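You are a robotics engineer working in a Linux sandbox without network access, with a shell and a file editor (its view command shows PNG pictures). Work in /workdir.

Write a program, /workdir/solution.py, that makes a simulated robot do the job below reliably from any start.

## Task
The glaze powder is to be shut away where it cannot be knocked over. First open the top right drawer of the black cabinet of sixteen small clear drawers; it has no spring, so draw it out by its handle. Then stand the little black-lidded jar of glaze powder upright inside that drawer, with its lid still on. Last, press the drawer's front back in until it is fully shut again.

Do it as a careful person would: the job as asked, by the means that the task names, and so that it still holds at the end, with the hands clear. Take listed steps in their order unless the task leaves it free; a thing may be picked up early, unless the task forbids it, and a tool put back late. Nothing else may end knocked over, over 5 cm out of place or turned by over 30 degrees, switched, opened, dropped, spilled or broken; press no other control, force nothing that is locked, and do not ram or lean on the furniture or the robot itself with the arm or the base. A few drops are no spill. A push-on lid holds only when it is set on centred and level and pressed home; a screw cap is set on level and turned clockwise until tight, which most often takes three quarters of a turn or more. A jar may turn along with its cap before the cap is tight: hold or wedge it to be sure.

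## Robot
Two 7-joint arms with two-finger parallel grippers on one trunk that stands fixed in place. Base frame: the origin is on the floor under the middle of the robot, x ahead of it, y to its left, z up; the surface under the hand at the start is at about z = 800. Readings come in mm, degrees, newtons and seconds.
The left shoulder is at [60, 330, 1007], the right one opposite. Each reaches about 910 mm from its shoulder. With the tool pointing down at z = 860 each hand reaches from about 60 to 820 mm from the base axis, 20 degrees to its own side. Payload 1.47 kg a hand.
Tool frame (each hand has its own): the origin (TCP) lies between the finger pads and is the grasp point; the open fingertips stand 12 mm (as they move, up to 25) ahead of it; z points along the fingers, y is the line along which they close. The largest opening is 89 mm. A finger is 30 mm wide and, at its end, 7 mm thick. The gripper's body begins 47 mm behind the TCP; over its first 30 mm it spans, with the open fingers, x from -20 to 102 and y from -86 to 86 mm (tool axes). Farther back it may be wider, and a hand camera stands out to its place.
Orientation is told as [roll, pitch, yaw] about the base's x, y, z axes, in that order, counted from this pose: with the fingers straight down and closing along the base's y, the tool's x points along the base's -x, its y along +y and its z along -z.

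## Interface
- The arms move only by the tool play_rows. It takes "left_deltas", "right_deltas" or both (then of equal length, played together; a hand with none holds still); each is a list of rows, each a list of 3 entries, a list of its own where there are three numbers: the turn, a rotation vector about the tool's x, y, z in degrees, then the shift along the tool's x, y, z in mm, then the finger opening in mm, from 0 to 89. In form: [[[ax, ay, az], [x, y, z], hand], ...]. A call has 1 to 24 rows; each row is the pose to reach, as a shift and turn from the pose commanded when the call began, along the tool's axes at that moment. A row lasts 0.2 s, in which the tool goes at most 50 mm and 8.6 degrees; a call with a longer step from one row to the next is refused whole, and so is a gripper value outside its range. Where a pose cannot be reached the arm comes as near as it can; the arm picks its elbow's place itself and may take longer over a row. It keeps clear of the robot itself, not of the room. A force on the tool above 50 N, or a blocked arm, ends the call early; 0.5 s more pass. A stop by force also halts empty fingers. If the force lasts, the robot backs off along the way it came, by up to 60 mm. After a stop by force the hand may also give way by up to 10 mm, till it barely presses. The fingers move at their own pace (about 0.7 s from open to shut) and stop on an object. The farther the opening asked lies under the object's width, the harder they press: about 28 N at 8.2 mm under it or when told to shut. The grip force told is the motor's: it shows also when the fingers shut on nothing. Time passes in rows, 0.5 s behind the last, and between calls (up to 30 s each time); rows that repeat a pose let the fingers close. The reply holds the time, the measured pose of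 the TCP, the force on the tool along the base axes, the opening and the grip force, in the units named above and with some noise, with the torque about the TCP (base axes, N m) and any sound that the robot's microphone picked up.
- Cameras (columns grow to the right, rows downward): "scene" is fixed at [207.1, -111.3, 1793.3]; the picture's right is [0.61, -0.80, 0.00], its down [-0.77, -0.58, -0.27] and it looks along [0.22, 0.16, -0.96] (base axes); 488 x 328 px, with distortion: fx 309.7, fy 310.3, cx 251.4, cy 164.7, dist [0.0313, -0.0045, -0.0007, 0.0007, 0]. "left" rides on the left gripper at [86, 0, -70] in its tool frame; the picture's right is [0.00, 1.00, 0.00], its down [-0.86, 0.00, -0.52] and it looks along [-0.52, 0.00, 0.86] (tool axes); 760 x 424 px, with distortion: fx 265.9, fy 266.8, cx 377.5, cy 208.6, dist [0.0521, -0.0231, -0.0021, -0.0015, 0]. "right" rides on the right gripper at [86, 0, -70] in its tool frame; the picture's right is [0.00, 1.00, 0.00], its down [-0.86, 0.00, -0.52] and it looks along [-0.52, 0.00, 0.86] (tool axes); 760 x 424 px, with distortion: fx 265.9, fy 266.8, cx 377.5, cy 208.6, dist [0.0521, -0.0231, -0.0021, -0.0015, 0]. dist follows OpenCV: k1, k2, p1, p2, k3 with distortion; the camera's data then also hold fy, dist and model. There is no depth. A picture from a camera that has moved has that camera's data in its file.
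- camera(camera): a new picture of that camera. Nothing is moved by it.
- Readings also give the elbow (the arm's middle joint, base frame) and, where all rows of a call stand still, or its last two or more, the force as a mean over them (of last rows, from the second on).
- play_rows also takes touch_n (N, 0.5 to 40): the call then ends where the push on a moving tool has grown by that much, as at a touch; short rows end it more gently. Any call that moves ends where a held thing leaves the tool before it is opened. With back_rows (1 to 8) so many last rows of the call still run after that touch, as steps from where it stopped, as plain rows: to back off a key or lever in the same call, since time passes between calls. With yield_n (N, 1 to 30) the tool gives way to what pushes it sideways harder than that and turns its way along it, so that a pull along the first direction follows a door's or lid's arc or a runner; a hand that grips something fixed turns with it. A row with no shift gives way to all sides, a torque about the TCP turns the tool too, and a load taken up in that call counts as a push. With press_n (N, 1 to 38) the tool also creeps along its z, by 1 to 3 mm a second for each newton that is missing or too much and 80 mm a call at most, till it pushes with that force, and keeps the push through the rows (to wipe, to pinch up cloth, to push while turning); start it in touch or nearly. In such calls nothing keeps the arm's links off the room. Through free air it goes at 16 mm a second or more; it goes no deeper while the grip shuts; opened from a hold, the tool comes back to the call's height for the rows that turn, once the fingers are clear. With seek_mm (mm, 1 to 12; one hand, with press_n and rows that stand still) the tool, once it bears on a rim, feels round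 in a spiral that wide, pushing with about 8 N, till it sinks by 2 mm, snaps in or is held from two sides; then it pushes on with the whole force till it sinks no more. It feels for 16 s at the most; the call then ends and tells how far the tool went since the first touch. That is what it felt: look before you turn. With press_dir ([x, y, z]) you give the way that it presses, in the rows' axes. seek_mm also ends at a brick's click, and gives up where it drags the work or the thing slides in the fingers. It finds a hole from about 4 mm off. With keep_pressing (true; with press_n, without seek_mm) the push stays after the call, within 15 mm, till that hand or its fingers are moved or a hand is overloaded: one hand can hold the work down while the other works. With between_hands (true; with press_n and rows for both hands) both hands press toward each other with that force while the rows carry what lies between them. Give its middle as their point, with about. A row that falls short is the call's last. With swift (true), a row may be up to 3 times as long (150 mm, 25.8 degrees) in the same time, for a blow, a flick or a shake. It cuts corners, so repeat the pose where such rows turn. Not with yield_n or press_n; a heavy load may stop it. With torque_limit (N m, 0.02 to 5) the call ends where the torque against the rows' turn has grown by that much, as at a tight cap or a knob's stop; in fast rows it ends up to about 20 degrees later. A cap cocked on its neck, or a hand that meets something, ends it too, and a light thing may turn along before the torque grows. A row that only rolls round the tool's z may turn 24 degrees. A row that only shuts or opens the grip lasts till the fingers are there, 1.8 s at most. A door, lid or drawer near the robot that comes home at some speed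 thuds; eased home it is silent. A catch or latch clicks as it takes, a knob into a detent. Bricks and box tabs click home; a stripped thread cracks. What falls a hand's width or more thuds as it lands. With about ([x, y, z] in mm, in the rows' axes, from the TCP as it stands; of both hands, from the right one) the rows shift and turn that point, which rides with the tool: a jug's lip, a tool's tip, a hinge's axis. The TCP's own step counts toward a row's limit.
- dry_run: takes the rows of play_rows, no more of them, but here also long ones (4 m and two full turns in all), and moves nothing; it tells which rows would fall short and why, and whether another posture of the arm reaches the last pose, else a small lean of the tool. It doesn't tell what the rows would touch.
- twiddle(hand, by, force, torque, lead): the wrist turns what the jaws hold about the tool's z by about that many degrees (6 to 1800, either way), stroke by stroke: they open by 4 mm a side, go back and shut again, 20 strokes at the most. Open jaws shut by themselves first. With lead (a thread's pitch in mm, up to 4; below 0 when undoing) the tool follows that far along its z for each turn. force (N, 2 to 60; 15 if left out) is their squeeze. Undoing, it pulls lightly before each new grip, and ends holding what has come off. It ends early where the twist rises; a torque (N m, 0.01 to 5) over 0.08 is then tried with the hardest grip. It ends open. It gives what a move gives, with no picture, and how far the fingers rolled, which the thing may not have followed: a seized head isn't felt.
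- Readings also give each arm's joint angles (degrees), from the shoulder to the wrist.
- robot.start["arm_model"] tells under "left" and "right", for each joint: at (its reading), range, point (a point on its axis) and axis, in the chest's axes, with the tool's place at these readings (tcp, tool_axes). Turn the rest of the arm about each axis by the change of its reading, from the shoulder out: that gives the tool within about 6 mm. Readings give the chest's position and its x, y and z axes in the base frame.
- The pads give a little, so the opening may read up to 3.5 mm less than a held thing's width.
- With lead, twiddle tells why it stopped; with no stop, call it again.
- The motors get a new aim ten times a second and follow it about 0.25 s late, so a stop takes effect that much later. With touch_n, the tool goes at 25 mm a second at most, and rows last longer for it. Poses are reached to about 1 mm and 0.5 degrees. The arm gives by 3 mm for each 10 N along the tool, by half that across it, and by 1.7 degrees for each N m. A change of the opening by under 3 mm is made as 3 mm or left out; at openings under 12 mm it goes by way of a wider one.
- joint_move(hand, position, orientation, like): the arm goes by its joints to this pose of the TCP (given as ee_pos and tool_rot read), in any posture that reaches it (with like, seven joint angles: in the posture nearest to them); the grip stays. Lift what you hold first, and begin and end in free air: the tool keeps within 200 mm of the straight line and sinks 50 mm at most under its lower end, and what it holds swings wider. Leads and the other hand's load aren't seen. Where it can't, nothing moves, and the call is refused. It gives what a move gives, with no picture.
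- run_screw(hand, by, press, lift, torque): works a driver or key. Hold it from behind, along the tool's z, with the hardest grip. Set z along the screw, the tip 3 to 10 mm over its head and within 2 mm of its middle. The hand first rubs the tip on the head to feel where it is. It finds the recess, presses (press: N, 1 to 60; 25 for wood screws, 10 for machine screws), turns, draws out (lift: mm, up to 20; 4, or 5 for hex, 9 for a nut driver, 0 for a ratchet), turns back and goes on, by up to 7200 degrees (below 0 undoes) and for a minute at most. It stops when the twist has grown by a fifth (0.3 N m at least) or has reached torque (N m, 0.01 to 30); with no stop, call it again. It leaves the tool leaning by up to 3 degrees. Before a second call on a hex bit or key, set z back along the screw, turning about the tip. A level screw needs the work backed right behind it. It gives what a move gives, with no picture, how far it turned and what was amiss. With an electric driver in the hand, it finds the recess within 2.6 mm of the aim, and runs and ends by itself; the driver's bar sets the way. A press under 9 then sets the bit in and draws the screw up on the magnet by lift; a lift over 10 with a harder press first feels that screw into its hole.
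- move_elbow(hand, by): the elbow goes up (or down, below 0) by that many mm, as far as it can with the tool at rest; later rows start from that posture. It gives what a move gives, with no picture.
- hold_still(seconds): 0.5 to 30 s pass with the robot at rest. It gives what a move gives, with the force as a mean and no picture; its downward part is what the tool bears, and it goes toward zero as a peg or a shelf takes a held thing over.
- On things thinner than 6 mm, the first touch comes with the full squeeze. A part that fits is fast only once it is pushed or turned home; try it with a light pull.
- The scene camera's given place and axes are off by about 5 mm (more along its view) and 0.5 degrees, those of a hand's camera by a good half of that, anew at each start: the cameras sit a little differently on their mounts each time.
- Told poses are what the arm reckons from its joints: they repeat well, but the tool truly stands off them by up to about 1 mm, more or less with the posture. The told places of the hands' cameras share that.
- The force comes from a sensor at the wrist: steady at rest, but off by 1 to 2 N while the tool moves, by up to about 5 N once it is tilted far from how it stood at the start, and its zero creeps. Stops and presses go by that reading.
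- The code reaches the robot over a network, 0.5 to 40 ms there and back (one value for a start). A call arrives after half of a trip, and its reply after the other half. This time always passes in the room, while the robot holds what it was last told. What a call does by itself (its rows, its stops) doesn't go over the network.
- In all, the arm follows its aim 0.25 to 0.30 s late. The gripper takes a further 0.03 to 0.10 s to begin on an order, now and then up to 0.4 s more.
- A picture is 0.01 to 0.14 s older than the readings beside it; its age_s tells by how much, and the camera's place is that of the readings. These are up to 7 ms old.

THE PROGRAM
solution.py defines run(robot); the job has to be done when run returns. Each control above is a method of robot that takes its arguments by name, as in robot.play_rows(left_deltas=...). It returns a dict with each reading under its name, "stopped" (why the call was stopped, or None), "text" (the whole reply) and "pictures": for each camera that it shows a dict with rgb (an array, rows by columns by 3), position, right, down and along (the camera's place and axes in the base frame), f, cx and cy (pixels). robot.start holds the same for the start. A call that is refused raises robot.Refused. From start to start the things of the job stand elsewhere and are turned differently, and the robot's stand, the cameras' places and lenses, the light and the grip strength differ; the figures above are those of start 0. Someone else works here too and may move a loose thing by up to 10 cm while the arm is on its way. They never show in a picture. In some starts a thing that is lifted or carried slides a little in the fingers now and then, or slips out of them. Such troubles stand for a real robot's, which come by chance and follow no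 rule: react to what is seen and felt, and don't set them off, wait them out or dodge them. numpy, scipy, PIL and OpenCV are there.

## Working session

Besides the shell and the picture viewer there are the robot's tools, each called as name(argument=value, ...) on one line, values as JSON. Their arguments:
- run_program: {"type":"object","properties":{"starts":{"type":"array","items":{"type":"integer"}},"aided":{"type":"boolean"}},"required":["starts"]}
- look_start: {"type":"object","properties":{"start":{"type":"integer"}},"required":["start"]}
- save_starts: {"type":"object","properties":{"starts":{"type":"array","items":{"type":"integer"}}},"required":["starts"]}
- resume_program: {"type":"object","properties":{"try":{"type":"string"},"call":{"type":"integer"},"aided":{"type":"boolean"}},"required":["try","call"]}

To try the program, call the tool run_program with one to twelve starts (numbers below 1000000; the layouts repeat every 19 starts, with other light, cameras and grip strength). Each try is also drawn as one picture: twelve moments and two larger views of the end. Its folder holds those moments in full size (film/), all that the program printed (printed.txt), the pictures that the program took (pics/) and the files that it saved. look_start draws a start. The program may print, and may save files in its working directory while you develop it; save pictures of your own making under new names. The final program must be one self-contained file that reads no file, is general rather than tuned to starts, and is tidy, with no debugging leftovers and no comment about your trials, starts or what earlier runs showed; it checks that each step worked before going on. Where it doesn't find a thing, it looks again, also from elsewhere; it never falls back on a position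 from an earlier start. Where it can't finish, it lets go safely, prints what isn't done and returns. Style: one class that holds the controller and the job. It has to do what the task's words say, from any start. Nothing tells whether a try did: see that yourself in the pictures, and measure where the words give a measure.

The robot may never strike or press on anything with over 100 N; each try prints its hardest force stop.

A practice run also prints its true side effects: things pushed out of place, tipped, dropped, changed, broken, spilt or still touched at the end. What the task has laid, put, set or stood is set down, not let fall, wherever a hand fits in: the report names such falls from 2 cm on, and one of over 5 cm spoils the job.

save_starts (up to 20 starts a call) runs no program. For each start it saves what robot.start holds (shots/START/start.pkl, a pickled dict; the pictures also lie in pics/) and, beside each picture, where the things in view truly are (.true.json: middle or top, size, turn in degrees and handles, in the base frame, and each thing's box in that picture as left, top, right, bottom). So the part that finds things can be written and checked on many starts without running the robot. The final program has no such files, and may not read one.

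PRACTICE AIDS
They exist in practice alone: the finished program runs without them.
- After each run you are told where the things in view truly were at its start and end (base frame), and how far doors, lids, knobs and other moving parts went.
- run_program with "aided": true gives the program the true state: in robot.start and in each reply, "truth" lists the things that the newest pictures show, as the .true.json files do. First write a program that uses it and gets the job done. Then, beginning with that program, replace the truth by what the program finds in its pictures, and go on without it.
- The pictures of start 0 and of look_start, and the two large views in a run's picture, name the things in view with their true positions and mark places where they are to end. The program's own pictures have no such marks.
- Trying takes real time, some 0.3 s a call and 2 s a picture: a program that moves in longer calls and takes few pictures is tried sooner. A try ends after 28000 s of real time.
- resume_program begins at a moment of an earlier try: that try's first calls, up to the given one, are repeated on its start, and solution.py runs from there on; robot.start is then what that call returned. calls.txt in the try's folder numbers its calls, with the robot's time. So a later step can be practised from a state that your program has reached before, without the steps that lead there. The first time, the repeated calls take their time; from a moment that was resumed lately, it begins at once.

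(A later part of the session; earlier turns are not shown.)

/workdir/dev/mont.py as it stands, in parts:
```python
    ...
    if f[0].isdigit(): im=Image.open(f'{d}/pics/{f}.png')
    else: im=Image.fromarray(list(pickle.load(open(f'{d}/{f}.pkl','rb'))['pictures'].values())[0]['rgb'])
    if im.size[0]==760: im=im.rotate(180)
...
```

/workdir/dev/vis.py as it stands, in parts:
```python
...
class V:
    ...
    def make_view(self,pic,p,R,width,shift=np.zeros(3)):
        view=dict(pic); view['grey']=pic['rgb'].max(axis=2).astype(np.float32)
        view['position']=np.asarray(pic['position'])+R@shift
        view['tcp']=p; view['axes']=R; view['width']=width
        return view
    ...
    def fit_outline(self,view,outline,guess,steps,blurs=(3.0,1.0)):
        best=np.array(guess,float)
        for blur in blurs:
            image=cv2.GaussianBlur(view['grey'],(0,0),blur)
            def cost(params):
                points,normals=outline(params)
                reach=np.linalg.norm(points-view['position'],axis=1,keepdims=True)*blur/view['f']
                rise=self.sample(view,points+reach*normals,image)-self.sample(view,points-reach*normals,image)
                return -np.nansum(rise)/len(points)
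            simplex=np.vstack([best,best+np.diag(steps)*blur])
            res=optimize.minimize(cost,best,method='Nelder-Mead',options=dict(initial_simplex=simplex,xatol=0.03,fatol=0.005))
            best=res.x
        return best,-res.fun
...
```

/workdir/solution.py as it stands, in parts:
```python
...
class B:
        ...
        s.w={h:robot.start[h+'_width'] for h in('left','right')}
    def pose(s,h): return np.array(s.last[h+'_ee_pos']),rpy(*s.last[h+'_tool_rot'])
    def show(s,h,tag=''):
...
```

```bash
cd /workdir; cat > dev/core.py <<'EOF'
"""Open the cabinet's top right drawer, stand the glaze jar in it and shut it again.

Lengths are in mm and angles in degrees, in the robot's base frame unless said otherwise.
"""
import cv2
import numpy as np
from scipy import ndimage, optimize
from scipy.spatial.transform import Rotation

UP = np.array([0.0, 0.0, 1.0])


class GlazeJarJob:
    """The right hand does the job; the left one is moved out of its way."""

    # The robot.
    SHOULDER = np.array([60.0, -330.0, 1007.0])
    WRIST_REACH = 605.0
    LEFT_REST = np.array([450.0, 250.0, 1290.0])
    OPEN = 89.0
    FINGER_HALF_WIDTH = 15.0

    # The cabinet. Its own frame has x into it, y to the left and z up, and its
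    # origin in the middle of the frame's window round the top right drawer.
    TABLE_Z = 800.0
    TOP_ROW_HEIGHT = 258.0
    COLUMN, ROW = 97.0, 73.0
    WINDOW = (87.0, 63.0)
    FRONT_X = -4.0
    TAB_Z, TAB_WIDTH = 5.0, 56.0
    FLOOR_Z, RIM_Z = -27.0, 33.0
    PULL, FULL_TRAVEL = 120.0, 125.0

    # The jar; heights count from its foot.
    JAR_HEIGHT, LID_RADIUS = 51.0, 18.5

    def __init__(self, robot):
        self.robot = robot
        self.state = robot.start
        self.opening = {hand: self.OPEN for hand in ("left", "right")}
        self.camera_shift = {}
        self.origin = self.yaw = self.shut_x = self.jar = None
        self.to_do = ["open the drawer", "stand the jar in it", "shut the drawer"]

    # ---------------------------------------------------------------- geometry

    @staticmethod
    def turn(roll=0.0, pitch=0.0, yaw=0.0):
        return Rotation.from_euler("xyz", [roll, pitch, yaw], degrees=True).as_matrix()

    def tool(self, roll=0.0, pitch=0.0, yaw=0.0):
        """The tool's axes, as columns, for an orientation as the robot tells it."""
        return self.turn(roll, pitch, yaw) @ np.diag([-1.0, 1.0, -1.0])

    def pose(self, hand="right"):
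        return np.array(self.state[hand + "_ee_pos"]), self.tool(*self.state[hand + "_tool_rot"])

    def from_cabinet(self, point):
        return self.origin + self.turn(yaw=self.yaw) @ np.asarray(point, float)

    def to_cabinet(self, points):
        return (points - self.origin) @ self.turn(yaw=self.yaw)

    @staticmethod
    def tip_reach(width):
        """How far the fingertips, which swing on links, stand ahead of the TCP."""
        return np.sqrt(55.0 ** 2 - (width / 2 - 9.0) ** 2) - 30.0

    def finger_corner(self, axes, width):
        """From the TCP to the corner of the fingers that leads when the tool leans forward."""
        return axes @ [-self.FINGER_HALF_WIDTH, 0.0, self.tip_reach(width)]

    def wrist_distance(self, position, axes):
        flange = position - 247.0 * axes[:, 2] - self.SHOULDER
        along = flange @ axes[:, 2]
        across = np.sqrt(flange @ flange - along ** 2)
        return np.hypot(along, across - 76.0)

    def least_pitch(self, position, flattest=0.0):
        """The smallest forward lean with which the arm easily reaches a place at the cabinet."""
        for pitch in np.arange(flattest, -46.0, -1.0):
            if self.wrist_distance(position, self.tool(0, pitch, self.yaw)) < self.WRIST_REACH:
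                return pitch
        raise RuntimeError("the drawer is out of reach")

    # ------------------------------------------------------------------ motion

    def play(self, hand, rows, **options):
        self.state = self.robot.play_rows(**{hand + "_deltas": rows}, **options)
        return self.state["stopped"]

    def move(self, position=None, axes=None, width=None, speed=200.0, hand="right", rest=1, **options):
        """Go straight to a pose. Returns why the move was stopped, or None."""
        if width is not None:
            self.opening[hand] = float(width)
        while True:
            here, facing = self.pose(hand)
            shift = np.zeros(3) if position is None else facing.T @ (position - here)
            spin = np.zeros(3)
            if axes is not None:
                spin = Rotation.from_matrix(facing.T @ axes).as_rotvec(degrees=True)
            count = int(max(np.linalg.norm(shift) / (0.2 * speed), np.linalg.norm(spin) / 7.0)) + 1
            shares = np.minimum(np.arange(1, count + rest + 1) / count, 1.0)[:24]
            rows = [[(spin * s).tolist(), (shift * s).tolist(), self.opening[hand]] for s in shares]
            stopped = self.play(hand, rows, **options)
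            if stopped or shares[-1] == 1.0:
                return stopped
            if np.allclose(self.pose(hand)[0], here, atol=1.0) and np.allclose(self.pose(hand)[1], facing, atol=0.02):
                return "the arm gets no farther"

    def travel(self, position, axes=None, width=None, speed=200.0, hand="right"):
        """A move through free air, which has to arrive."""
        for _ in range(2):
            stopped = self.move(position, axes, width, speed, hand)
            if stopped:
                raise RuntimeError(f"a move was stopped ({stopped})")
            if np.linalg.norm(self.pose(hand)[0] - position) < 4.0:
                return
        raise RuntimeError(f"the {hand} hand does not reach {np.round(position).tolist()}")

    def fingers(self, width, **options):
        self.move(width=width, rest=3, **options)
        return self.state["right_width"]

    def feel(self, position, force, speed=20.0):
        """Move slowly toward a place; tells whether something was touched on the way."""
        return self.move(position, speed=speed, touch_n=force) is not None

    # ----------------------------------------------------------------- pictures

    def make_view(self, picture, hand):
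        view = dict(picture)
        view["tcp"], view["axes"] = self.pose(hand)
        view["width"] = self.state[hand + "_width"]
        view["grey"] = picture["rgb"].max(axis=2).astype(np.float32)
        if hand not in self.camera_shift:
            self.camera_shift[hand] = self.mount_error(view)
        view["position"] = view["position"] + view["axes"] @ self.camera_shift[hand]
        return view

    def look(self, hand="right"):
        return self.make_view(self.robot.camera(camera=hand)["pictures"][hand], hand)

    @staticmethod
    def project(view, points):
        """Rows and columns at which points are seen."""
        offset = points - view["position"]
        depth = np.maximum(offset @ view["along"], 1e-3)
        x, y = offset @ view["right"] / depth, offset @ view["down"] / depth
        k1, k2, p1, p2, k3 = view["dist"]
        r = x * x + y * y
        gain = np.where(r < 2.7, 1 + r * (k1 + r * (k2 + r * k3)), 1e3)
        u = x * gain + 2 * p1 * x * y + p2 * (r + 2 * x * x)
        v = y * gain + p1 * (r + 2 * y * y) + 2 * p2 * x * y
        return np.stack([view["fy"] * v + view["cy"], view["f"] * u + view["cx"]])

    def sample(self, view, image, points):
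        return ndimage.map_coordinates(image, self.project(view, points), order=1, cval=np.nan)

    def fit_edges(self, view, edges, guess, steps, blurs=(3.0, 1.0)):
        """Fit a model to the picture; edges(parameters) gives edge points and their way to the brighter side."""
        def cost(parameters):
            points, normals = edges(parameters)
            reach = normals * np.linalg.norm(points - view["position"], axis=1, keepdims=True) * blur / view["f"]
            rise = self.sample(view, image, points + reach) - self.sample(view, image, points - reach)
            return -np.nansum(rise) / len(points)

        best = np.array(guess, float)
        for blur in blurs:
            image = cv2.GaussianBlur(view["grey"], (0, 0), blur)
            simplex = np.vstack([best, best + np.diag(steps) * blur])
            result = optimize.minimize(cost, best, method="Nelder-Mead",
                                       options={"initial_simplex": simplex, "xatol": 0.03, "fatol": 0.005})
            best = result.x
        return best, -result.fun

    def mount_error(self, view):
        """How far the camera sits off its told place, in the tool's axes, from the fingertips' outlines."""
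        half, tip = view["width"] / 2, self.tip_reach(view["width"])
        points, normals = [], []
        for side in (-1, 1):
            for t in np.linspace(0, 1, 8):
                points += [[15, side * (half + 6.5), tip - 6 - 9 * t], [14.5, side * (half + 2 + 3 * t), tip - 1],
                           [9 - 18 * t, side * half, tip], [-15, side * half, tip - 7 - 30 * t]]
                normals += [[0, side, 0], [0.7, 0, 0.7], [0, -side, 0], [0, -side, 0]]
        axes = view["axes"]
        points, normals = view["tcp"] + np.array(points) @ axes.T, np.array(normals) @ axes.T
        shift, contrast = self.fit_edges(view, lambda s: (points - axes @ s, normals),
                                         np.zeros(3), [0.7] * 3, blurs=(6.0, 3.0, 1.2))
        return shift if contrast > 15 and np.linalg.norm(shift) < 15 else np.zeros(3)

    # ------------------------------------------------------- seeing the cabinet

    def search_cabinet(self, views):
        """Try upright planes for four by four bright windows between dark bars."""
        per_column = 20
        across = np.arange(-150, 150) * self.COLUMN / per_column
        depths = np.arange(300.0, 900.0, 5.0)
        top_row = self.TABLE_Z + self.TOP_ROW_HEIGHT
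        heights = top_row + self.ROW * (0.5 - np.arange(9) / 2)
        grid = np.stack(np.broadcast_arrays(depths[:, None, None], across, heights[:, None]), axis=-1)
        best_score, best = 0.0, None
        for yaw in np.arange(-40.0, 41.0, 2.0):
            axes, scores = self.turn(yaw=yaw), 0.0
            for view in views:
                light = np.log(self.sample(view, view["grey"], grid @ axes.T) + 10)
                smooth = ndimage.uniform_filter1d(np.nan_to_num(light, nan=3.5), 11, axis=2)
                bars = np.stack([smooth[:, :-1:2], smooth[:, 2::2]]
                                + [np.roll(light[:, 1::2], side * per_column // 2, axis=2) for side in (-1, 1)])
                contrast = smooth[:, 1::2] - (bars.mean(axis=0) + bars.max(axis=0)) / 2
                columns = np.nan_to_num(contrast.clip(0, 0.8)).mean(axis=1)
                scores = scores + sum(np.roll(columns, -k * per_column, axis=1) for k in range(4)) / 4 / len(views)
            i, j = np.unravel_index(scores.argmax(), scores.shape)
            if scores[i, j] > best_score:
                best_score, best = scores[i, j], np.append(axes @ [depths[i], across[j], top_row], yaw)
        return best if best_score > 0.4 else None

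    def fit_cabinet(self, view, guess):
        """Refine the cabinet's [x, y, z, yaw] on the windows' edges; None if they are not there."""
        width, height = self.WINDOW
        points, normals = [], []
        for y in np.arange(4) * self.COLUMN:
            for z in np.arange(4) * -self.ROW:
                for side in (-1, 1):
                    for t in np.linspace(-0.35, 0.35, 5):
                        points += [[0, y + side * width / 2, z + t * height], [0, y + t * width, z + side * height / 2]]
                        normals += [[0, -side, 0], [0, 0, -side]]
        points, normals = np.array(points), np.array(normals)

        def edges(pose):
            axes = self.turn(yaw=pose[3])
            return pose[:3] + points @ axes.T, normals @ axes.T

        pose, contrast = self.fit_edges(view, edges, guess, [1.0, 1.0, 1.0, 0.3])
        return pose if contrast > 12 and np.abs(pose - guess).max() < 20 else None

    # ----------------------------------------------------------- seeing the jar

    def without_fingers(self, view):
        """The picture's log brightness, blank where the hand's own fingers are."""
        half, tip = view["width"] / 2, self.tip_reach(view["width"])
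        mask = np.zeros(view["grey"].shape, np.uint8)
        for side in (-1, 1):
            for ys, zs in (((-2, 13), (2, -40)), ((-2, 30), (-35, -56)), ((5, 48), (-50, -70))):
                box = np.array([[x, side * (half + y), tip + z] for x in (-17, 17) for y in ys for z in zs])
                pixels = self.project(view, view["tcp"] + box @ view["axes"].T)[::-1].T
                cv2.fillConvexPoly(mask, cv2.convexHull(pixels.clip(-2000, 2000).astype(np.int32)), 1)
        return np.where(mask, np.nan, np.log(view["grey"] + 10))

    def standing_scores(self, view, feet):
        """How much the picture looks like a dark round lid over a white label at each foot place, 0 to 1."""
        light = self.without_fingers(view)
        toward = (view["position"] - feet) * [1, 1, 0]
        toward /= np.linalg.norm(toward, axis=1, keepdims=True) + 1e-9
        beside = np.cross(UP, toward)

        def ring(radius, height, angles):
            a = np.radians(angles)[:, None, None]
            return self.sample(view, light, feet + height * UP + radius * (np.cos(a) * toward + np.sin(a) * beside))

        top = self.JAR_HEIGHT
        lid = np.vstack([ring(13, top, np.arange(0, 360, 45)), ring(0, top, [0]), ring(18.5, 45, [-40, 0, 40])])
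        dark = np.sort(lid, axis=0)[-3:].mean(axis=0)
        label = ring(20.5, 16, np.arange(-60, 61, 20))
        round_lid = np.nan_to_num((ring(24, top, np.arange(75, 286, 30)) - dark).clip(0, 1)).mean(axis=0)
        white = (label - dark).clip(0, 1.8).mean(axis=0) / 1.8
        stands_out = np.nan_to_num((label.mean(axis=0) - ring(30, 0, np.arange(-60, 61, 30))).clip(0, 0.3)).mean(axis=0)
        return np.nan_to_num(round_lid * white * (0.7 + stands_out))

    def fit_jar(self, view, foot):
        """Refine a standing jar's place on the lid's far rim and the label's upper edge."""
        toward = view["position"] - foot
        bearing = np.arctan2(toward[1], toward[0])
        far, near = (np.stack([np.cos(a), np.sin(a), 0 * a], axis=1)
                     for a in (bearing + np.radians(np.linspace(80, 280, 25)),
                               bearing + np.radians(np.linspace(-60, 60, 12))))
        points = np.vstack([self.LID_RADIUS * far + self.JAR_HEIGHT * UP, 18.5 * near + 24 * UP])
        normals = np.vstack([far, 0.7 * near - 0.7 * UP])
        place, _ = self.fit_edges(view, lambda xy: (points + np.append(xy, foot[2]), normals),
                                  foot[:2], [1.0, 1.0], blurs=(2.0, 1.0))
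        return np.append(place, foot[2])

    def find_jar(self, view, middle, radius, least=0.45):
        """The foot of the jar if it stands within a radius of a place, on a surface at that height."""
        steps = np.arange(-radius, radius + 1, 3.0)
        feet = middle + np.stack(np.broadcast_arrays(steps[:, None], steps, 0.0), axis=-1).reshape(-1, 3)
        scores = self.standing_scores(view, feet)
        self.note("jar", feet[scores.argmax()], scores.max())
        return self.fit_jar(view, feet[scores.argmax()]) if scores.max() > least else None

    def note(self, *words):
        pass

    # ---------------------------------------------------------------- the survey

    def survey(self):
        views = [self.make_view(self.state["pictures"][hand], hand) for hand in ("left", "right")]
        pose = self.search_cabinet(views)
        self.jar = self.find_jar(views[1], np.array([500.0, -100.0, self.TABLE_Z]), 400, least=0.35)
        self.travel(self.LEFT_REST, self.tool(yaw=10), hand="left")
        for y in (-60.0, -250.0, 60.0):
            if pose is not None:
                break
            self.travel(np.array([380.0, y, 1220.0]), self.tool(pitch=-20))
            pose = self.search_cabinet([self.look()])
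        if pose is None:
            raise RuntimeError("the cabinet was not found")
        self.origin, self.yaw = pose[:3], pose[3]

    def measure_cabinet(self):
        """Look at the top right drawer from close by."""
        axes = self.tool(0, -30, self.yaw)
        for offset in ([-100, 0, 35], [-130, 25, 60], [-130, -25, 20]):
            self.travel(self.from_cabinet(offset), axes, self.OPEN)
            pose = self.fit_cabinet(self.look(), np.append(self.origin, self.yaw))
            self.note("cabinet", pose)
            if pose is not None:
                self.origin, self.yaw = pose[:3], pose[3]
                return
        raise RuntimeError("the drawers were not made out from close by")

    # ---------------------------------------------------------------- the drawer

    def front_axes(self):
        """The tool's axes for work on the drawer's front."""
        return self.tool(0, self.least_pitch(self.from_cabinet([-25, 0, 40]), flattest=-28.0), self.yaw)

    def feel_front(self, axes, height, until, force, speed):
        """Move the fingers' corner in toward a depth; tells the depth at which it met resistance, or None."""
        corner = self.finger_corner(axes, self.opening["right"])
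        if not self.feel(self.from_cabinet([until, 0, height]) - corner, force, speed):
            return None
        return self.to_cabinet(self.pose()[0] + corner)[0]

    def open_drawer(self):
        """Take the handle, a flat tab, by its two ends and draw it out."""
        axes, inward = self.front_axes(), self.turn(yaw=self.yaw)[:, 0]
        width, height = self.TAB_WIDTH + 16, self.TAB_Z - 3
        for _ in range(3):
            self.travel(self.from_cabinet([self.FRONT_X - 26, 0, height]) - self.finger_corner(axes, width), axes, width)
            self.shut_x = self.feel_front(axes, height, self.FRONT_X + 8, force=3.5, speed=12)
            self.note("shut_x", self.shut_x)
            if self.shut_x is not None and abs(self.shut_x - self.FRONT_X) < 6:
                self.travel(self.pose()[0] - 4 * inward)
                if abs(self.fingers(self.TAB_WIDTH - 16, yield_n=2) - self.TAB_WIDTH) < 4:
                    break
            self.fingers(width)
            self.travel(self.pose()[0] - 40 * inward)
            self.measure_cabinet()
        else:
            raise RuntimeError("the handle could not be gripped")
        start = self.pose()[0]
        self.origin = self.from_cabinet([0, self.to_cabinet(start)[1], 0])
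        self.move(start - self.PULL * inward, speed=35, yield_n=5)
        drawn = (start - self.pose()[0]) @ inward
        held = abs(self.state["right_width"] - self.TAB_WIDTH) < 4
        self.fingers(width)
        self.travel(self.pose()[0] - 25 * inward + 15 * UP, speed=80)
        if not held or drawn < self.PULL - 8:
            raise RuntimeError("the drawer did not come out")
        self.travel(self.pose()[0] + 80 * UP)

    def shut_drawer(self):
        """Press the front, above the handle, with shut fingers until it is back where it was."""
        axes, height = self.front_axes(), self.TAB_Z + 17
        before = self.from_cabinet([self.shut_x - self.FULL_TRAVEL - 15, 0, height]) - self.finger_corner(axes, 0)
        self.travel(self.from_cabinet([self.shut_x - self.FULL_TRAVEL - 55, 0, self.RIM_Z + 60]), axes, 0)
        self.travel(before, axes, speed=80)
        depth = self.feel_front(axes, height, self.shut_x - 10, force=8, speed=25)
        for force in (5, 8, 10):
            depth = self.feel_front(axes, height, self.shut_x + 8, force, speed=10)
            self.note("depth", depth)
            if depth is not None and depth > self.shut_x - 1.5:
                break
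        else:
            raise RuntimeError("the drawer does not go fully home")

    # ------------------------------------------------------------------- the jar

    def spot(self):
        """Where the jar's foot is to stand in the open drawer."""
        return self.from_cabinet([self.shut_x - self.PULL + 50, 0, self.FLOOR_Z])

    def hover(self):
        return self.spot() + (self.RIM_Z - self.FLOOR_Z + 30 + self.JAR_HEIGHT) * UP

    def pick_axes(self, foot):
        offset = foot - self.SHOULDER
        return self.tool(0, self.least_pitch(self.hover()), np.degrees(np.arctan2(offset[1], offset[0])) - 40)

    def lane(self, foot, height):
        """A place at a height near the jar from which the hand rises and sinks clear of the open drawer."""
        x, y, _ = self.to_cabinet(foot)
        return np.append(self.from_cabinet([min(x, -90), min(y, -190), 0])[:2], height)

    def pick_jar(self):
        """Close in on the jar, looking again at every step, and grip its lid."""
        for height in (130, 85, self.JAR_HEIGHT):
            for _ in range(6):
                axes = self.pick_axes(self.jar)
                aim = self.jar + height * UP
                if height > self.JAR_HEIGHT:
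                    self.travel(aim, axes, self.OPEN)
                elif self.feel(aim, force=4, speed=25):
                    return False
                seen = self.find_jar(self.look(), self.jar, 130)
                if seen is None:
                    return False
                moved = np.linalg.norm(seen - self.jar)
                self.note("seen", seen, moved)
                if height == self.JAR_HEIGHT:
                    if moved > 7:
                        return False
                    break
                self.jar = seen
                if moved < 10:
                    break
        self.fingers(20)
        return self.holds_jar()

    def holds_jar(self):
        return 28 < self.state["right_width"] < 47

    def stow_jar(self):
        for _ in range(4):
            here = self.pose()[0]
            if here[2] < 1000:
                self.fingers(self.OPEN)
                self.travel(np.append(here[:2], max(here[2], self.TABLE_Z + 130)))
            else:
                self.travel(self.lane(self.jar, here[2]), self.pick_axes(self.jar), self.OPEN)
            self.travel(self.lane(self.jar, self.TABLE_Z + 260), self.pick_axes(self.jar))
            seen = self.find_jar(self.look(), self.jar, 300)
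            if seen is None:
                self.look("left"); self.robot.camera(camera="scene")
                raise RuntimeError("the jar was not found")
            self.jar = seen
            if not self.pick_jar():
                continue
            axes = self.tool(0, self.least_pitch(self.hover()), self.yaw)
            lifted = self.pose()[0] + 40 * UP
            lost = False
            for position, facing, speed in ((lifted, None, 50), (self.lane(self.jar, lifted[2] + 60), axes, 120),
                                            (self.lane(self.jar, self.hover()[2]), axes, 120), (self.hover(), axes, 120)):
                if self.move(position, facing, speed=speed) or not self.holds_jar():
                    lost = True
                    break
            if lost:
                self.robot.hold_still(seconds=2); self.look()
                continue
            self.look()
            self.feel(self.spot() + (self.JAR_HEIGHT - 10) * UP, force=4, speed=22)
            self.note("set", self.pose()[0] - self.spot())
            self.fingers(self.state["right_width"] + 9)
            self.travel(self.hover() - 20 * UP, speed=50)
            if self.find_jar(self.look(), self.spot(), 30) is None:
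                raise RuntimeError("the jar is not seen standing in the drawer")
            return
        raise RuntimeError("the jar could not be carried")

    # ------------------------------------------------------------------- the job

    def run(self):
        try:
            self.survey()
            self.measure_cabinet()
            for step in (self.open_drawer, self.stow_jar, self.shut_drawer):
                step()
                self.to_do.pop(0)
            self.travel(self.from_cabinet([-130, 0, 70]))
            print("Done: the jar stands in the shut drawer.")
        except (RuntimeError, self.robot.Refused) as error:
            print(f"Not done: {', '.join(self.to_do)}: {error}")


def run(robot):
    GlazeJarJob(robot).run()
EOF
cat > dev/wrap.py <<'EOF'


import pickle as _pk, sys as _sys
class _Log:
    def __init__(s, robot):
        s._r=robot; s.start=robot.start; s.Refused=robot.Refused; s.f=open('log.txt','w'); s.n=0; s.T={}; s.job=None
        s.last=robot.start
    def w(s,*a):
        s.f.write(' '.join(str(np.round(x,2).tolist()) if isinstance(x,(np.ndarray,float,np.floating)) else str(x) for x in a)+'\n'); s.f.flush()
    def __getattr__(s,name):
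        fn=getattr(s._r,name)
        def call(**kw):
            s.n+=1; l=fn(**kw)
            fr=_sys._getframe(1); names=[]
            while fr and len(names)<4:
                if fr.f_code.co_name not in('play','move','run','<module>'): names.append(f'{fr.f_code.co_name}')
                if fr.f_code.co_name=='run': break
                fr=fr.f_back
            for t in l.get('truth',[]): s.T[t['name']]=t
            tr=''
            if 'glaze powder jar' in s.T:
                j=s.T['glaze powder jar']; tr=f"| J {j['centre']} {j['tilt']} D {s.T['top right parts cabinet drawer']['now']}"
            if name=='camera':
                _pk.dump(dict(pic=l['pictures'][kw['camera']],cam=kw['camera'],state={k:v for k,v in s.last.items() if k not in('pictures',)},shift=s.job.camera_shift,truth=s.T),open(f'v{s.n:03d}.pkl','wb'))
                s.w(s.n,'CAM',kw['camera'],'<'.join(names),tr)
            elif 'right_ee_pos' in l:
                s.last=l; h='left' if 'left_deltas' in kw else 'right'
                s.w(s.n,'<'.join(names),l['time'],l[h+'_ee_pos'],l[h+'_tool_rot'],'F',l[h+'_force'],'w',l[h+'_width'],'q',[round(q) for q in l[h+'_joint angles']],tr,('STOP '+l['stopped'][8:130]) if l['stopped'] else '',('HEARD '+str(l['heard'])) if 'heard' in l else '',[k for k in l if 'leant' in k or 'short' in k] or '')
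            else: s.w(s.n,name,l['text'][:300])
            return l
        return call
def run(robot):
    lg=_Log(robot); job=GlazeJarJob(lg); lg.job=job; job.note=lambda *a: lg.w('   note',*a); job.run()
EOF
cat dev/core.py dev/wrap.py > solution.py
```

```text
(no output)
```

run_program(starts=[3,4,6,7], aided=true)

```text
start 3: the program ran to its end; ended at 60 s after 50 calls; force stops 0; side effects: none; picture: runs/005_start3/film.png
truly, at the start (base frame, mm): top right parts cabinet drawer middle [709.0, 24.0, 1048.0], slid to 0.0 (shut 0.0, open 125.0); glaze powder jar middle [549.0, -260.0, 824.0], turned -90.0 degrees; top right parts cabinet drawer inside top [710.0, 24.0, 1031.0], turned -90.0 degrees; model door step middle [667.0, 217.0, 1035.0], turned -99.0 degrees
truly, at the end (base frame, mm): top right parts cabinet drawer middle [589.0, 24.0, 1048.0], slid to 120.2 (shut 0.0, open 125.0); glaze powder jar middle [549.0, -260.0, 824.0], turned -90.0 degrees; top right parts cabinet drawer inside top [590.0, 24.0, 1031.0], turned -90.0 degrees; lid middle [549.0, -260.0, 845.0], turned -90.0 degrees; ink pad middle [699.0, -300.0, 808.0], turned -90.0 degrees; record board middle [579.0, -120.0, 801.0], turned -86.0 degrees; rubber stamp middle [749.0, -170.0, 839.0], turned -90.0 degrees; model timber beam middle [665.0, 24.0, 816.0], turned -82.0 degrees; balsa strip middle [669.0, 25.0, 887.0], turned -83.0 degrees; bottom right parts cabinet drawer middle [709.0, 24.0, 829.0], slid to 0.0 (shut 0.0, open 125.0); model kerbstone middle [667.0, 24.0, 964.0], turned -82.0 degrees; third right parts cabinet drawer middle [709.0, 24.0, 902.0], slid to 0.0 (shut 0.0, open 125.0); model door step middle [667.0, 217.0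, 1035.0], turned -99.0 degrees; model kerbstone middle [707.0, 24.0, 964.0], turned -96.0 degrees; second right parts cabinet drawer middle [709.0, 24.0, 975.0], slid to 0.0 (shut 0.0, open 125.0); top second parts cabinet drawer middle [709.0, 218.0, 1048.0], slid to 0.0 (shut 0.0, open 125.0)
truly, parts that move: top right parts cabinet drawer slides from 0 (shut) to 125 (open) mm: 0 at the start, 0 to 120.2 on the way, 120.2 at the end; top second parts cabinet drawer slides from 0 (shut) to 125 (open) mm: 0 at the start, 0 to 0 on the way, 0 at the end; top left parts cabinet drawer slides from 0 (shut) to 125 (open) mm: 0 at the start, 0 to 0 on the way, 0 at the end; top third parts cabinet drawer slides from 0 (shut) to 125 (open) mm: 0 at the start, 0 to 0 on the way, 0 at the end; second second parts cabinet drawer slides from 0 (shut) to 125 (open) mm: 0 at the start, 0 to 0 on the way, 0 at the end; second left parts cabinet drawer slides from 0 (shut) to 125 (open) mm: 0 at the start, 0 to 0 on the way, 0 at the end; second right parts cabinet drawer slides from 0 (shut) to 125 (open) mm: 0 at the start, 0 to 0 on the way, 0 at the end; second third parts cabinet drawer slides from 0 (shut) to 125 (open) mm: 0 at the start, 0 to 0 on the way, 0 at the end
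Not done: stand the jar in it, shut the drawer: the jar could not be carried

start 4: the program ran to its end; ended at 60 s after 50 calls; force stops 0; side effects: none; picture: runs/005_start4/film.png
truly, at the start (base frame, mm): top right parts cabinet drawer middle [709.0, 24.0, 1048.0], slid to 0.0 (shut 0.0, open 125.0); glaze powder jar middle [450.0, -301.0, 824.0], turned -90.0 degrees; top right parts cabinet drawer inside top [711.0, 24.0, 1031.0], turned -90.0 degrees; model door step middle [667.0, 216.0, 1035.0], turned -99.0 degrees; top third parts cabinet drawer middle [709.0, 121.0, 1048.0], slid to 0.0 (shut 0.0, open 125.0); model plank middle [664.0, 121.0, 959.0], turned -95.0 degrees; top second parts cabinet drawer middle [709.0, 218.0, 1048.0], slid to 0.0 (shut 0.0, open 125.0); model door step middle [710.0, 220.0, 1035.0], turned -83.0 degrees; model kerbstone middle [667.0, 24.0, 964.0], turned -82.0 degrees; model cobble middle [666.0, 315.0, 1036.0], turned -86.0 degrees; cork tile middle [668.0, 218.0, 960.0], turned -97.0 degrees; second third parts cabinet drawer middle [709.0, 121.0, 975.0], slid to 0.0 (shut 0.0, open 125.0); second right parts cabinet drawer middle [709.0, 24.0, 975.0], slid to 0.0 (shut 0.0, open 125.0); model plank middle [709.0, 124.0, 959.0], turned -90.0 degrees; marker pen middle [470.0, 59.0, 809.0], turned -80.0 degrees; top left parts cabinet drawer middle [709.0, 315.0, 1048.0], slid to 0.0 (shut 0.0, open 125.0)
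truly, at the end (base frame, mm): top right parts cabinet drawer middle [588.0, 24.0, 1048.0], slid to 120.5 (shut 0.0, open 125.0); glaze powder jar middle [450.0, -301.0, 824.0], turned -90.0 degrees; top right parts cabinet drawer inside top [590.0, 24.0, 1031.0], turned -90.0 degrees; lid middle [450.0, -301.0, 845.0], turned -90.0 degrees; ink pad middle [600.0, -341.0, 808.0], turned -90.0 degrees; record board middle [480.0, -161.0, 801.0], turned -86.0 degrees; rubber stamp middle [650.0, -211.0, 839.0], turned -90.0 degrees; model door step middle [667.0, 216.0, 1035.0], turned -99.0 degrees; top second parts cabinet drawer middle [709.0, 218.0, 1048.0], slid to 0.0 (shut 0.0, open 125.0); brick pattern roller middle [415.0, -660.0, 849.0], turned to 0.0 degrees (shut 0.0, open 360.0); top left parts cabinet drawer middle [709.0, 315.0, 1048.0], slid to 0.0 (shut 0.0, open 125.0); marker pen middle [470.0, 59.0, 809.0], turned -80.0 degrees; model door step middle [710.0, 220.0, 1035.0], turned -83.0 degrees; press bed middle [345.0, -660.0, 821.0], slid to 0.0 (shut -2.0, open 142.0); top third parts cabinet drawer middle [709.0, 121.0, 1048.0], slid to 0.0 (shut 0.0, open 125.0); model timber beam middle [665.0, 24.0, 816.0], turned -82.0 degrees
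truly, parts that move: top right parts cabinet drawer slides from 0 (shut) to 125 (open) mm: 0 at the start, 0 to 120.5 on the way, 120.5 at the end; top third parts cabinet drawer slides from 0 (shut) to 125 (open) mm: 0 at the start, 0 to 0 on the way, 0 at the end; top second parts cabinet drawer slides from 0 (shut) to 125 (open) mm: 0 at the start, 0 to 0 on the way, 0 at the end; second third parts cabinet drawer slides from 0 (shut) to 125 (open) mm: 0 at the start, 0 to 0 on the way, 0 at the end; second right parts cabinet drawer slides from 0 (shut) to 125 (open) mm: 0 at the start, 0 to 0 on the way, 0 at the end; top left parts cabinet drawer slides from 0 (shut) to 125 (open) mm: 0 at the start, 0 to 0 on the way, 0 at the end; second second parts cabinet drawer slides from 0 (shut) to 125 (open) mm: 0 at the start, 0 to 0 on the way, 0 at the end; second left parts cabinet drawer slides from 0 (shut) to 125 (open) mm: 0 at the start, 0 to 0 on the way, 0 at the end
Not done: stand the jar in it, shut the drawer: the jar could not be carried

start 6: the program ran to its end; ended at 64 s after 36 calls; force stops 0; side effects: none; picture: runs/005_start6/film.png
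truly, at the start (base frame, mm): top right parts cabinet drawer middle [659.0, 24.0, 1048.0], slid to 0.0 (shut 0.0, open 125.0); glaze powder jar middle [518.0, -260.0, 824.0], turned -90.0 degrees; lid middle [518.0, -260.0, 845.0], turned -90.0 degrees; model door step middle [617.0, 217.0, 1035.0], turned -99.0 degrees; top third parts cabinet drawer middle [659.0, 121.0, 1048.0], slid to 0.0 (shut 0.0, open 125.0); model plank middle [614.0, 121.0, 959.0], turned -95.0 degrees; model kerbstone middle [617.0, 24.0, 964.0], turned -82.0 degrees; top second parts cabinet drawer middle [659.0, 218.0, 1048.0], slid to 0.0 (shut 0.0, open 125.0); model door step middle [660.0, 220.0, 1035.0], turned -83.0 degrees; model cobble middle [616.0, 315.0, 1036.0], turned -86.0 degrees; cork tile middle [618.0, 218.0, 960.0], turned -97.0 degrees; second right parts cabinet drawer middle [659.0, 24.0, 975.0], slid to 0.0 (shut 0.0, open 125.0); second third parts cabinet drawer middle [659.0, 121.0, 975.0], slid to 0.0 (shut 0.0, open 125.0)
truly, at the end (base frame, mm): top right parts cabinet drawer middle [659.0, 24.0, 1048.0], slid to -0.0 (shut 0.0, open 125.0); glaze powder jar middle [635.0, 24.0, 1055.0], turned -59.0 degrees; lid middle [635.0, 24.0, 1076.0], turned -59.0 degrees; model kerbstone middle [617.0, 24.0, 964.0], turned -82.0 degrees; top third parts cabinet drawer middle [659.0, 121.0, 1048.0], slid to 0.0 (shut 0.0, open 125.0); model plank middle [614.0, 121.0, 959.0], turned -95.0 degrees; second right parts cabinet drawer middle [659.0, 24.0, 975.0], slid to 0.0 (shut 0.0, open 125.0); model kerbstone middle [657.0, 24.0, 964.0], turned -96.0 degrees; model door step middle [617.0, 217.0, 1035.0], turned -99.0 degrees; second third parts cabinet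 drawer middle [659.0, 121.0, 975.0], slid to 0.0 (shut 0.0, open 125.0); model plank middle [659.0, 124.0, 959.0], turned -90.0 degrees; top second parts cabinet drawer middle [659.0, 218.0, 1048.0], slid to 0.0 (shut 0.0, open 125.0); balsa strip middle [619.0, 25.0, 887.0], turned -83.0 degrees; model door step middle [660.0, 220.0, 1035.0], turned -83.0 degrees; cork tile middle [618.0, 218.0, 960.0], turned -97.0 degrees; third right parts cabinet drawer middle [659.0, 24.0, 902.0], slid to 0.0 (shut 0.0, open 125.0)
truly, parts that move: top right parts cabinet drawer slides from 0 (shut) to 125 (open) mm: 0 at the start, 0 to 120 on the way, -0 at the end; top third parts cabinet drawer slides from 0 (shut) to 125 (open) mm: 0 at the start, 0 to 0 on the way, 0 at the end; top second parts cabinet drawer slides from 0 (shut) to 125 (open) mm: 0 at the start, 0 to 0 on the way, 0 at the end; second right parts cabinet drawer slides from 0 (shut) to 125 (open) mm: 0 at the start, 0 to 0 on the way, 0 at the end; second third parts cabinet drawer slides from 0 (shut) to 125 (open) mm: 0 at the start, 0 to 0 on the way, 0 at the end; top left parts cabinet drawer slides from 0 (shut) to 125 (open) mm: 0 at the start, 0 to 0 on the way, 0 at the end; second second parts cabinet drawer slides from 0 (shut) to 125 (open) mm: 0 at the start, 0 to 0 on the way, 0 at the end; second left parts cabinet drawer slides from 0 (shut) to 125 (open) mm: 0 at the start, 0 to 0 on the way, 0 at the end
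Done: the jar stands in the shut drawer.

start 7: the program ran to its end; ended at 59 s after 50 calls; force stops 0; side effects: none; picture: runs/005_start7/film.png
truly, at the start (base frame, mm): top right parts cabinet drawer middle [709.0, 24.0, 1048.0], slid to 0.0 (shut 0.0, open 125.0); glaze powder jar middle [450.0, -219.0, 824.0], turned -90.0 degrees; top right parts cabinet drawer inside top [711.0, 24.0, 1031.0], turned -90.0 degrees; lid middle [450.0, -219.0, 845.0], turned -90.0 degrees; record board middle [480.0, -79.0, 801.0], turned -86.0 degrees; model door step middle [667.0, 216.0, 1035.0], turned -99.0 degrees
truly, at the end (base frame, mm): top right parts cabinet drawer middle [589.0, 24.0, 1048.0], slid to 119.8 (shut 0.0, open 125.0); glaze powder jar middle [450.0, -219.0, 824.0], turned -90.0 degrees; top right parts cabinet drawer inside top [591.0, 24.0, 1031.0], turned -90.0 degrees; lid middle [450.0, -219.0, 845.0], turned -90.0 degrees; ink pad middle [600.0, -259.0, 808.0], turned -90.0 degrees; record board middle [480.0, -79.0, 801.0], turned -86.0 degrees; rubber stamp middle [650.0, -129.0, 839.0], turned -90.0 degrees; model timber beam middle [665.0, 24.0, 816.0], turned -82.0 degrees; balsa strip middle [669.0, 24.0, 887.0], turned -83.0 degrees; model door step middle [667.0, 216.0, 1035.0], turned -99.0 degrees; model kerbstone middle [667.0, 24.0, 964.0], turned -82.0 degrees; bottom right parts cabinet drawer middle [709.0, 24.0, 829.0], slid to 0.0 (shut 0.0, open 125.0); top second parts cabinet drawer middle [709.0, 218.0, 1048.0], slid to 0.0 (shut 0.0, open 125.0); model timber beam middle [711.0, 24.0, 816.0], turned -90.0 degrees; third right parts cabinet drawer middle [709.0, 24.0, 902.0], slid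 to 0.0 (shut 0.0, open 125.0); top left parts cabinet drawer middle [709.0, 315.0, 1048.0], slid to 0.0 (shut 0.0, open 125.0)
truly, parts that move: top right parts cabinet drawer slides from 0 (shut) to 125 (open) mm: 0 at the start, 0 to 119.9 on the way, 119.8 at the end; top second parts cabinet drawer slides from 0 (shut) to 125 (open) mm: 0 at the start, 0 to 0 on the way, 0 at the end; top left parts cabinet drawer slides from 0 (shut) to 125 (open) mm: 0 at the start, 0 to 0 on the way, 0 at the end; top third parts cabinet drawer slides from 0 (shut) to 125 (open) mm: 0 at the start, 0 to 0 on the way, 0 at the end; second second parts cabinet drawer slides from 0 (shut) to 125 (open) mm: 0 at the start, 0 to 0 on the way, 0 at the end; second left parts cabinet drawer slides from 0 (shut) to 125 (open) mm: 0 at the start, 0 to 0 on the way, 0 at the end; second right parts cabinet drawer slides from 0 (shut) to 125 (open) mm: 0 at the start, 0 to 0 on the way, 0 at the end; second third parts cabinet drawer slides from 0 (shut) to 125 (open) mm: 0 at the start, 0 to 0 on the way, 0 at the end
Not done: stand the jar in it, shut the drawer: the jar could not be carried
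```

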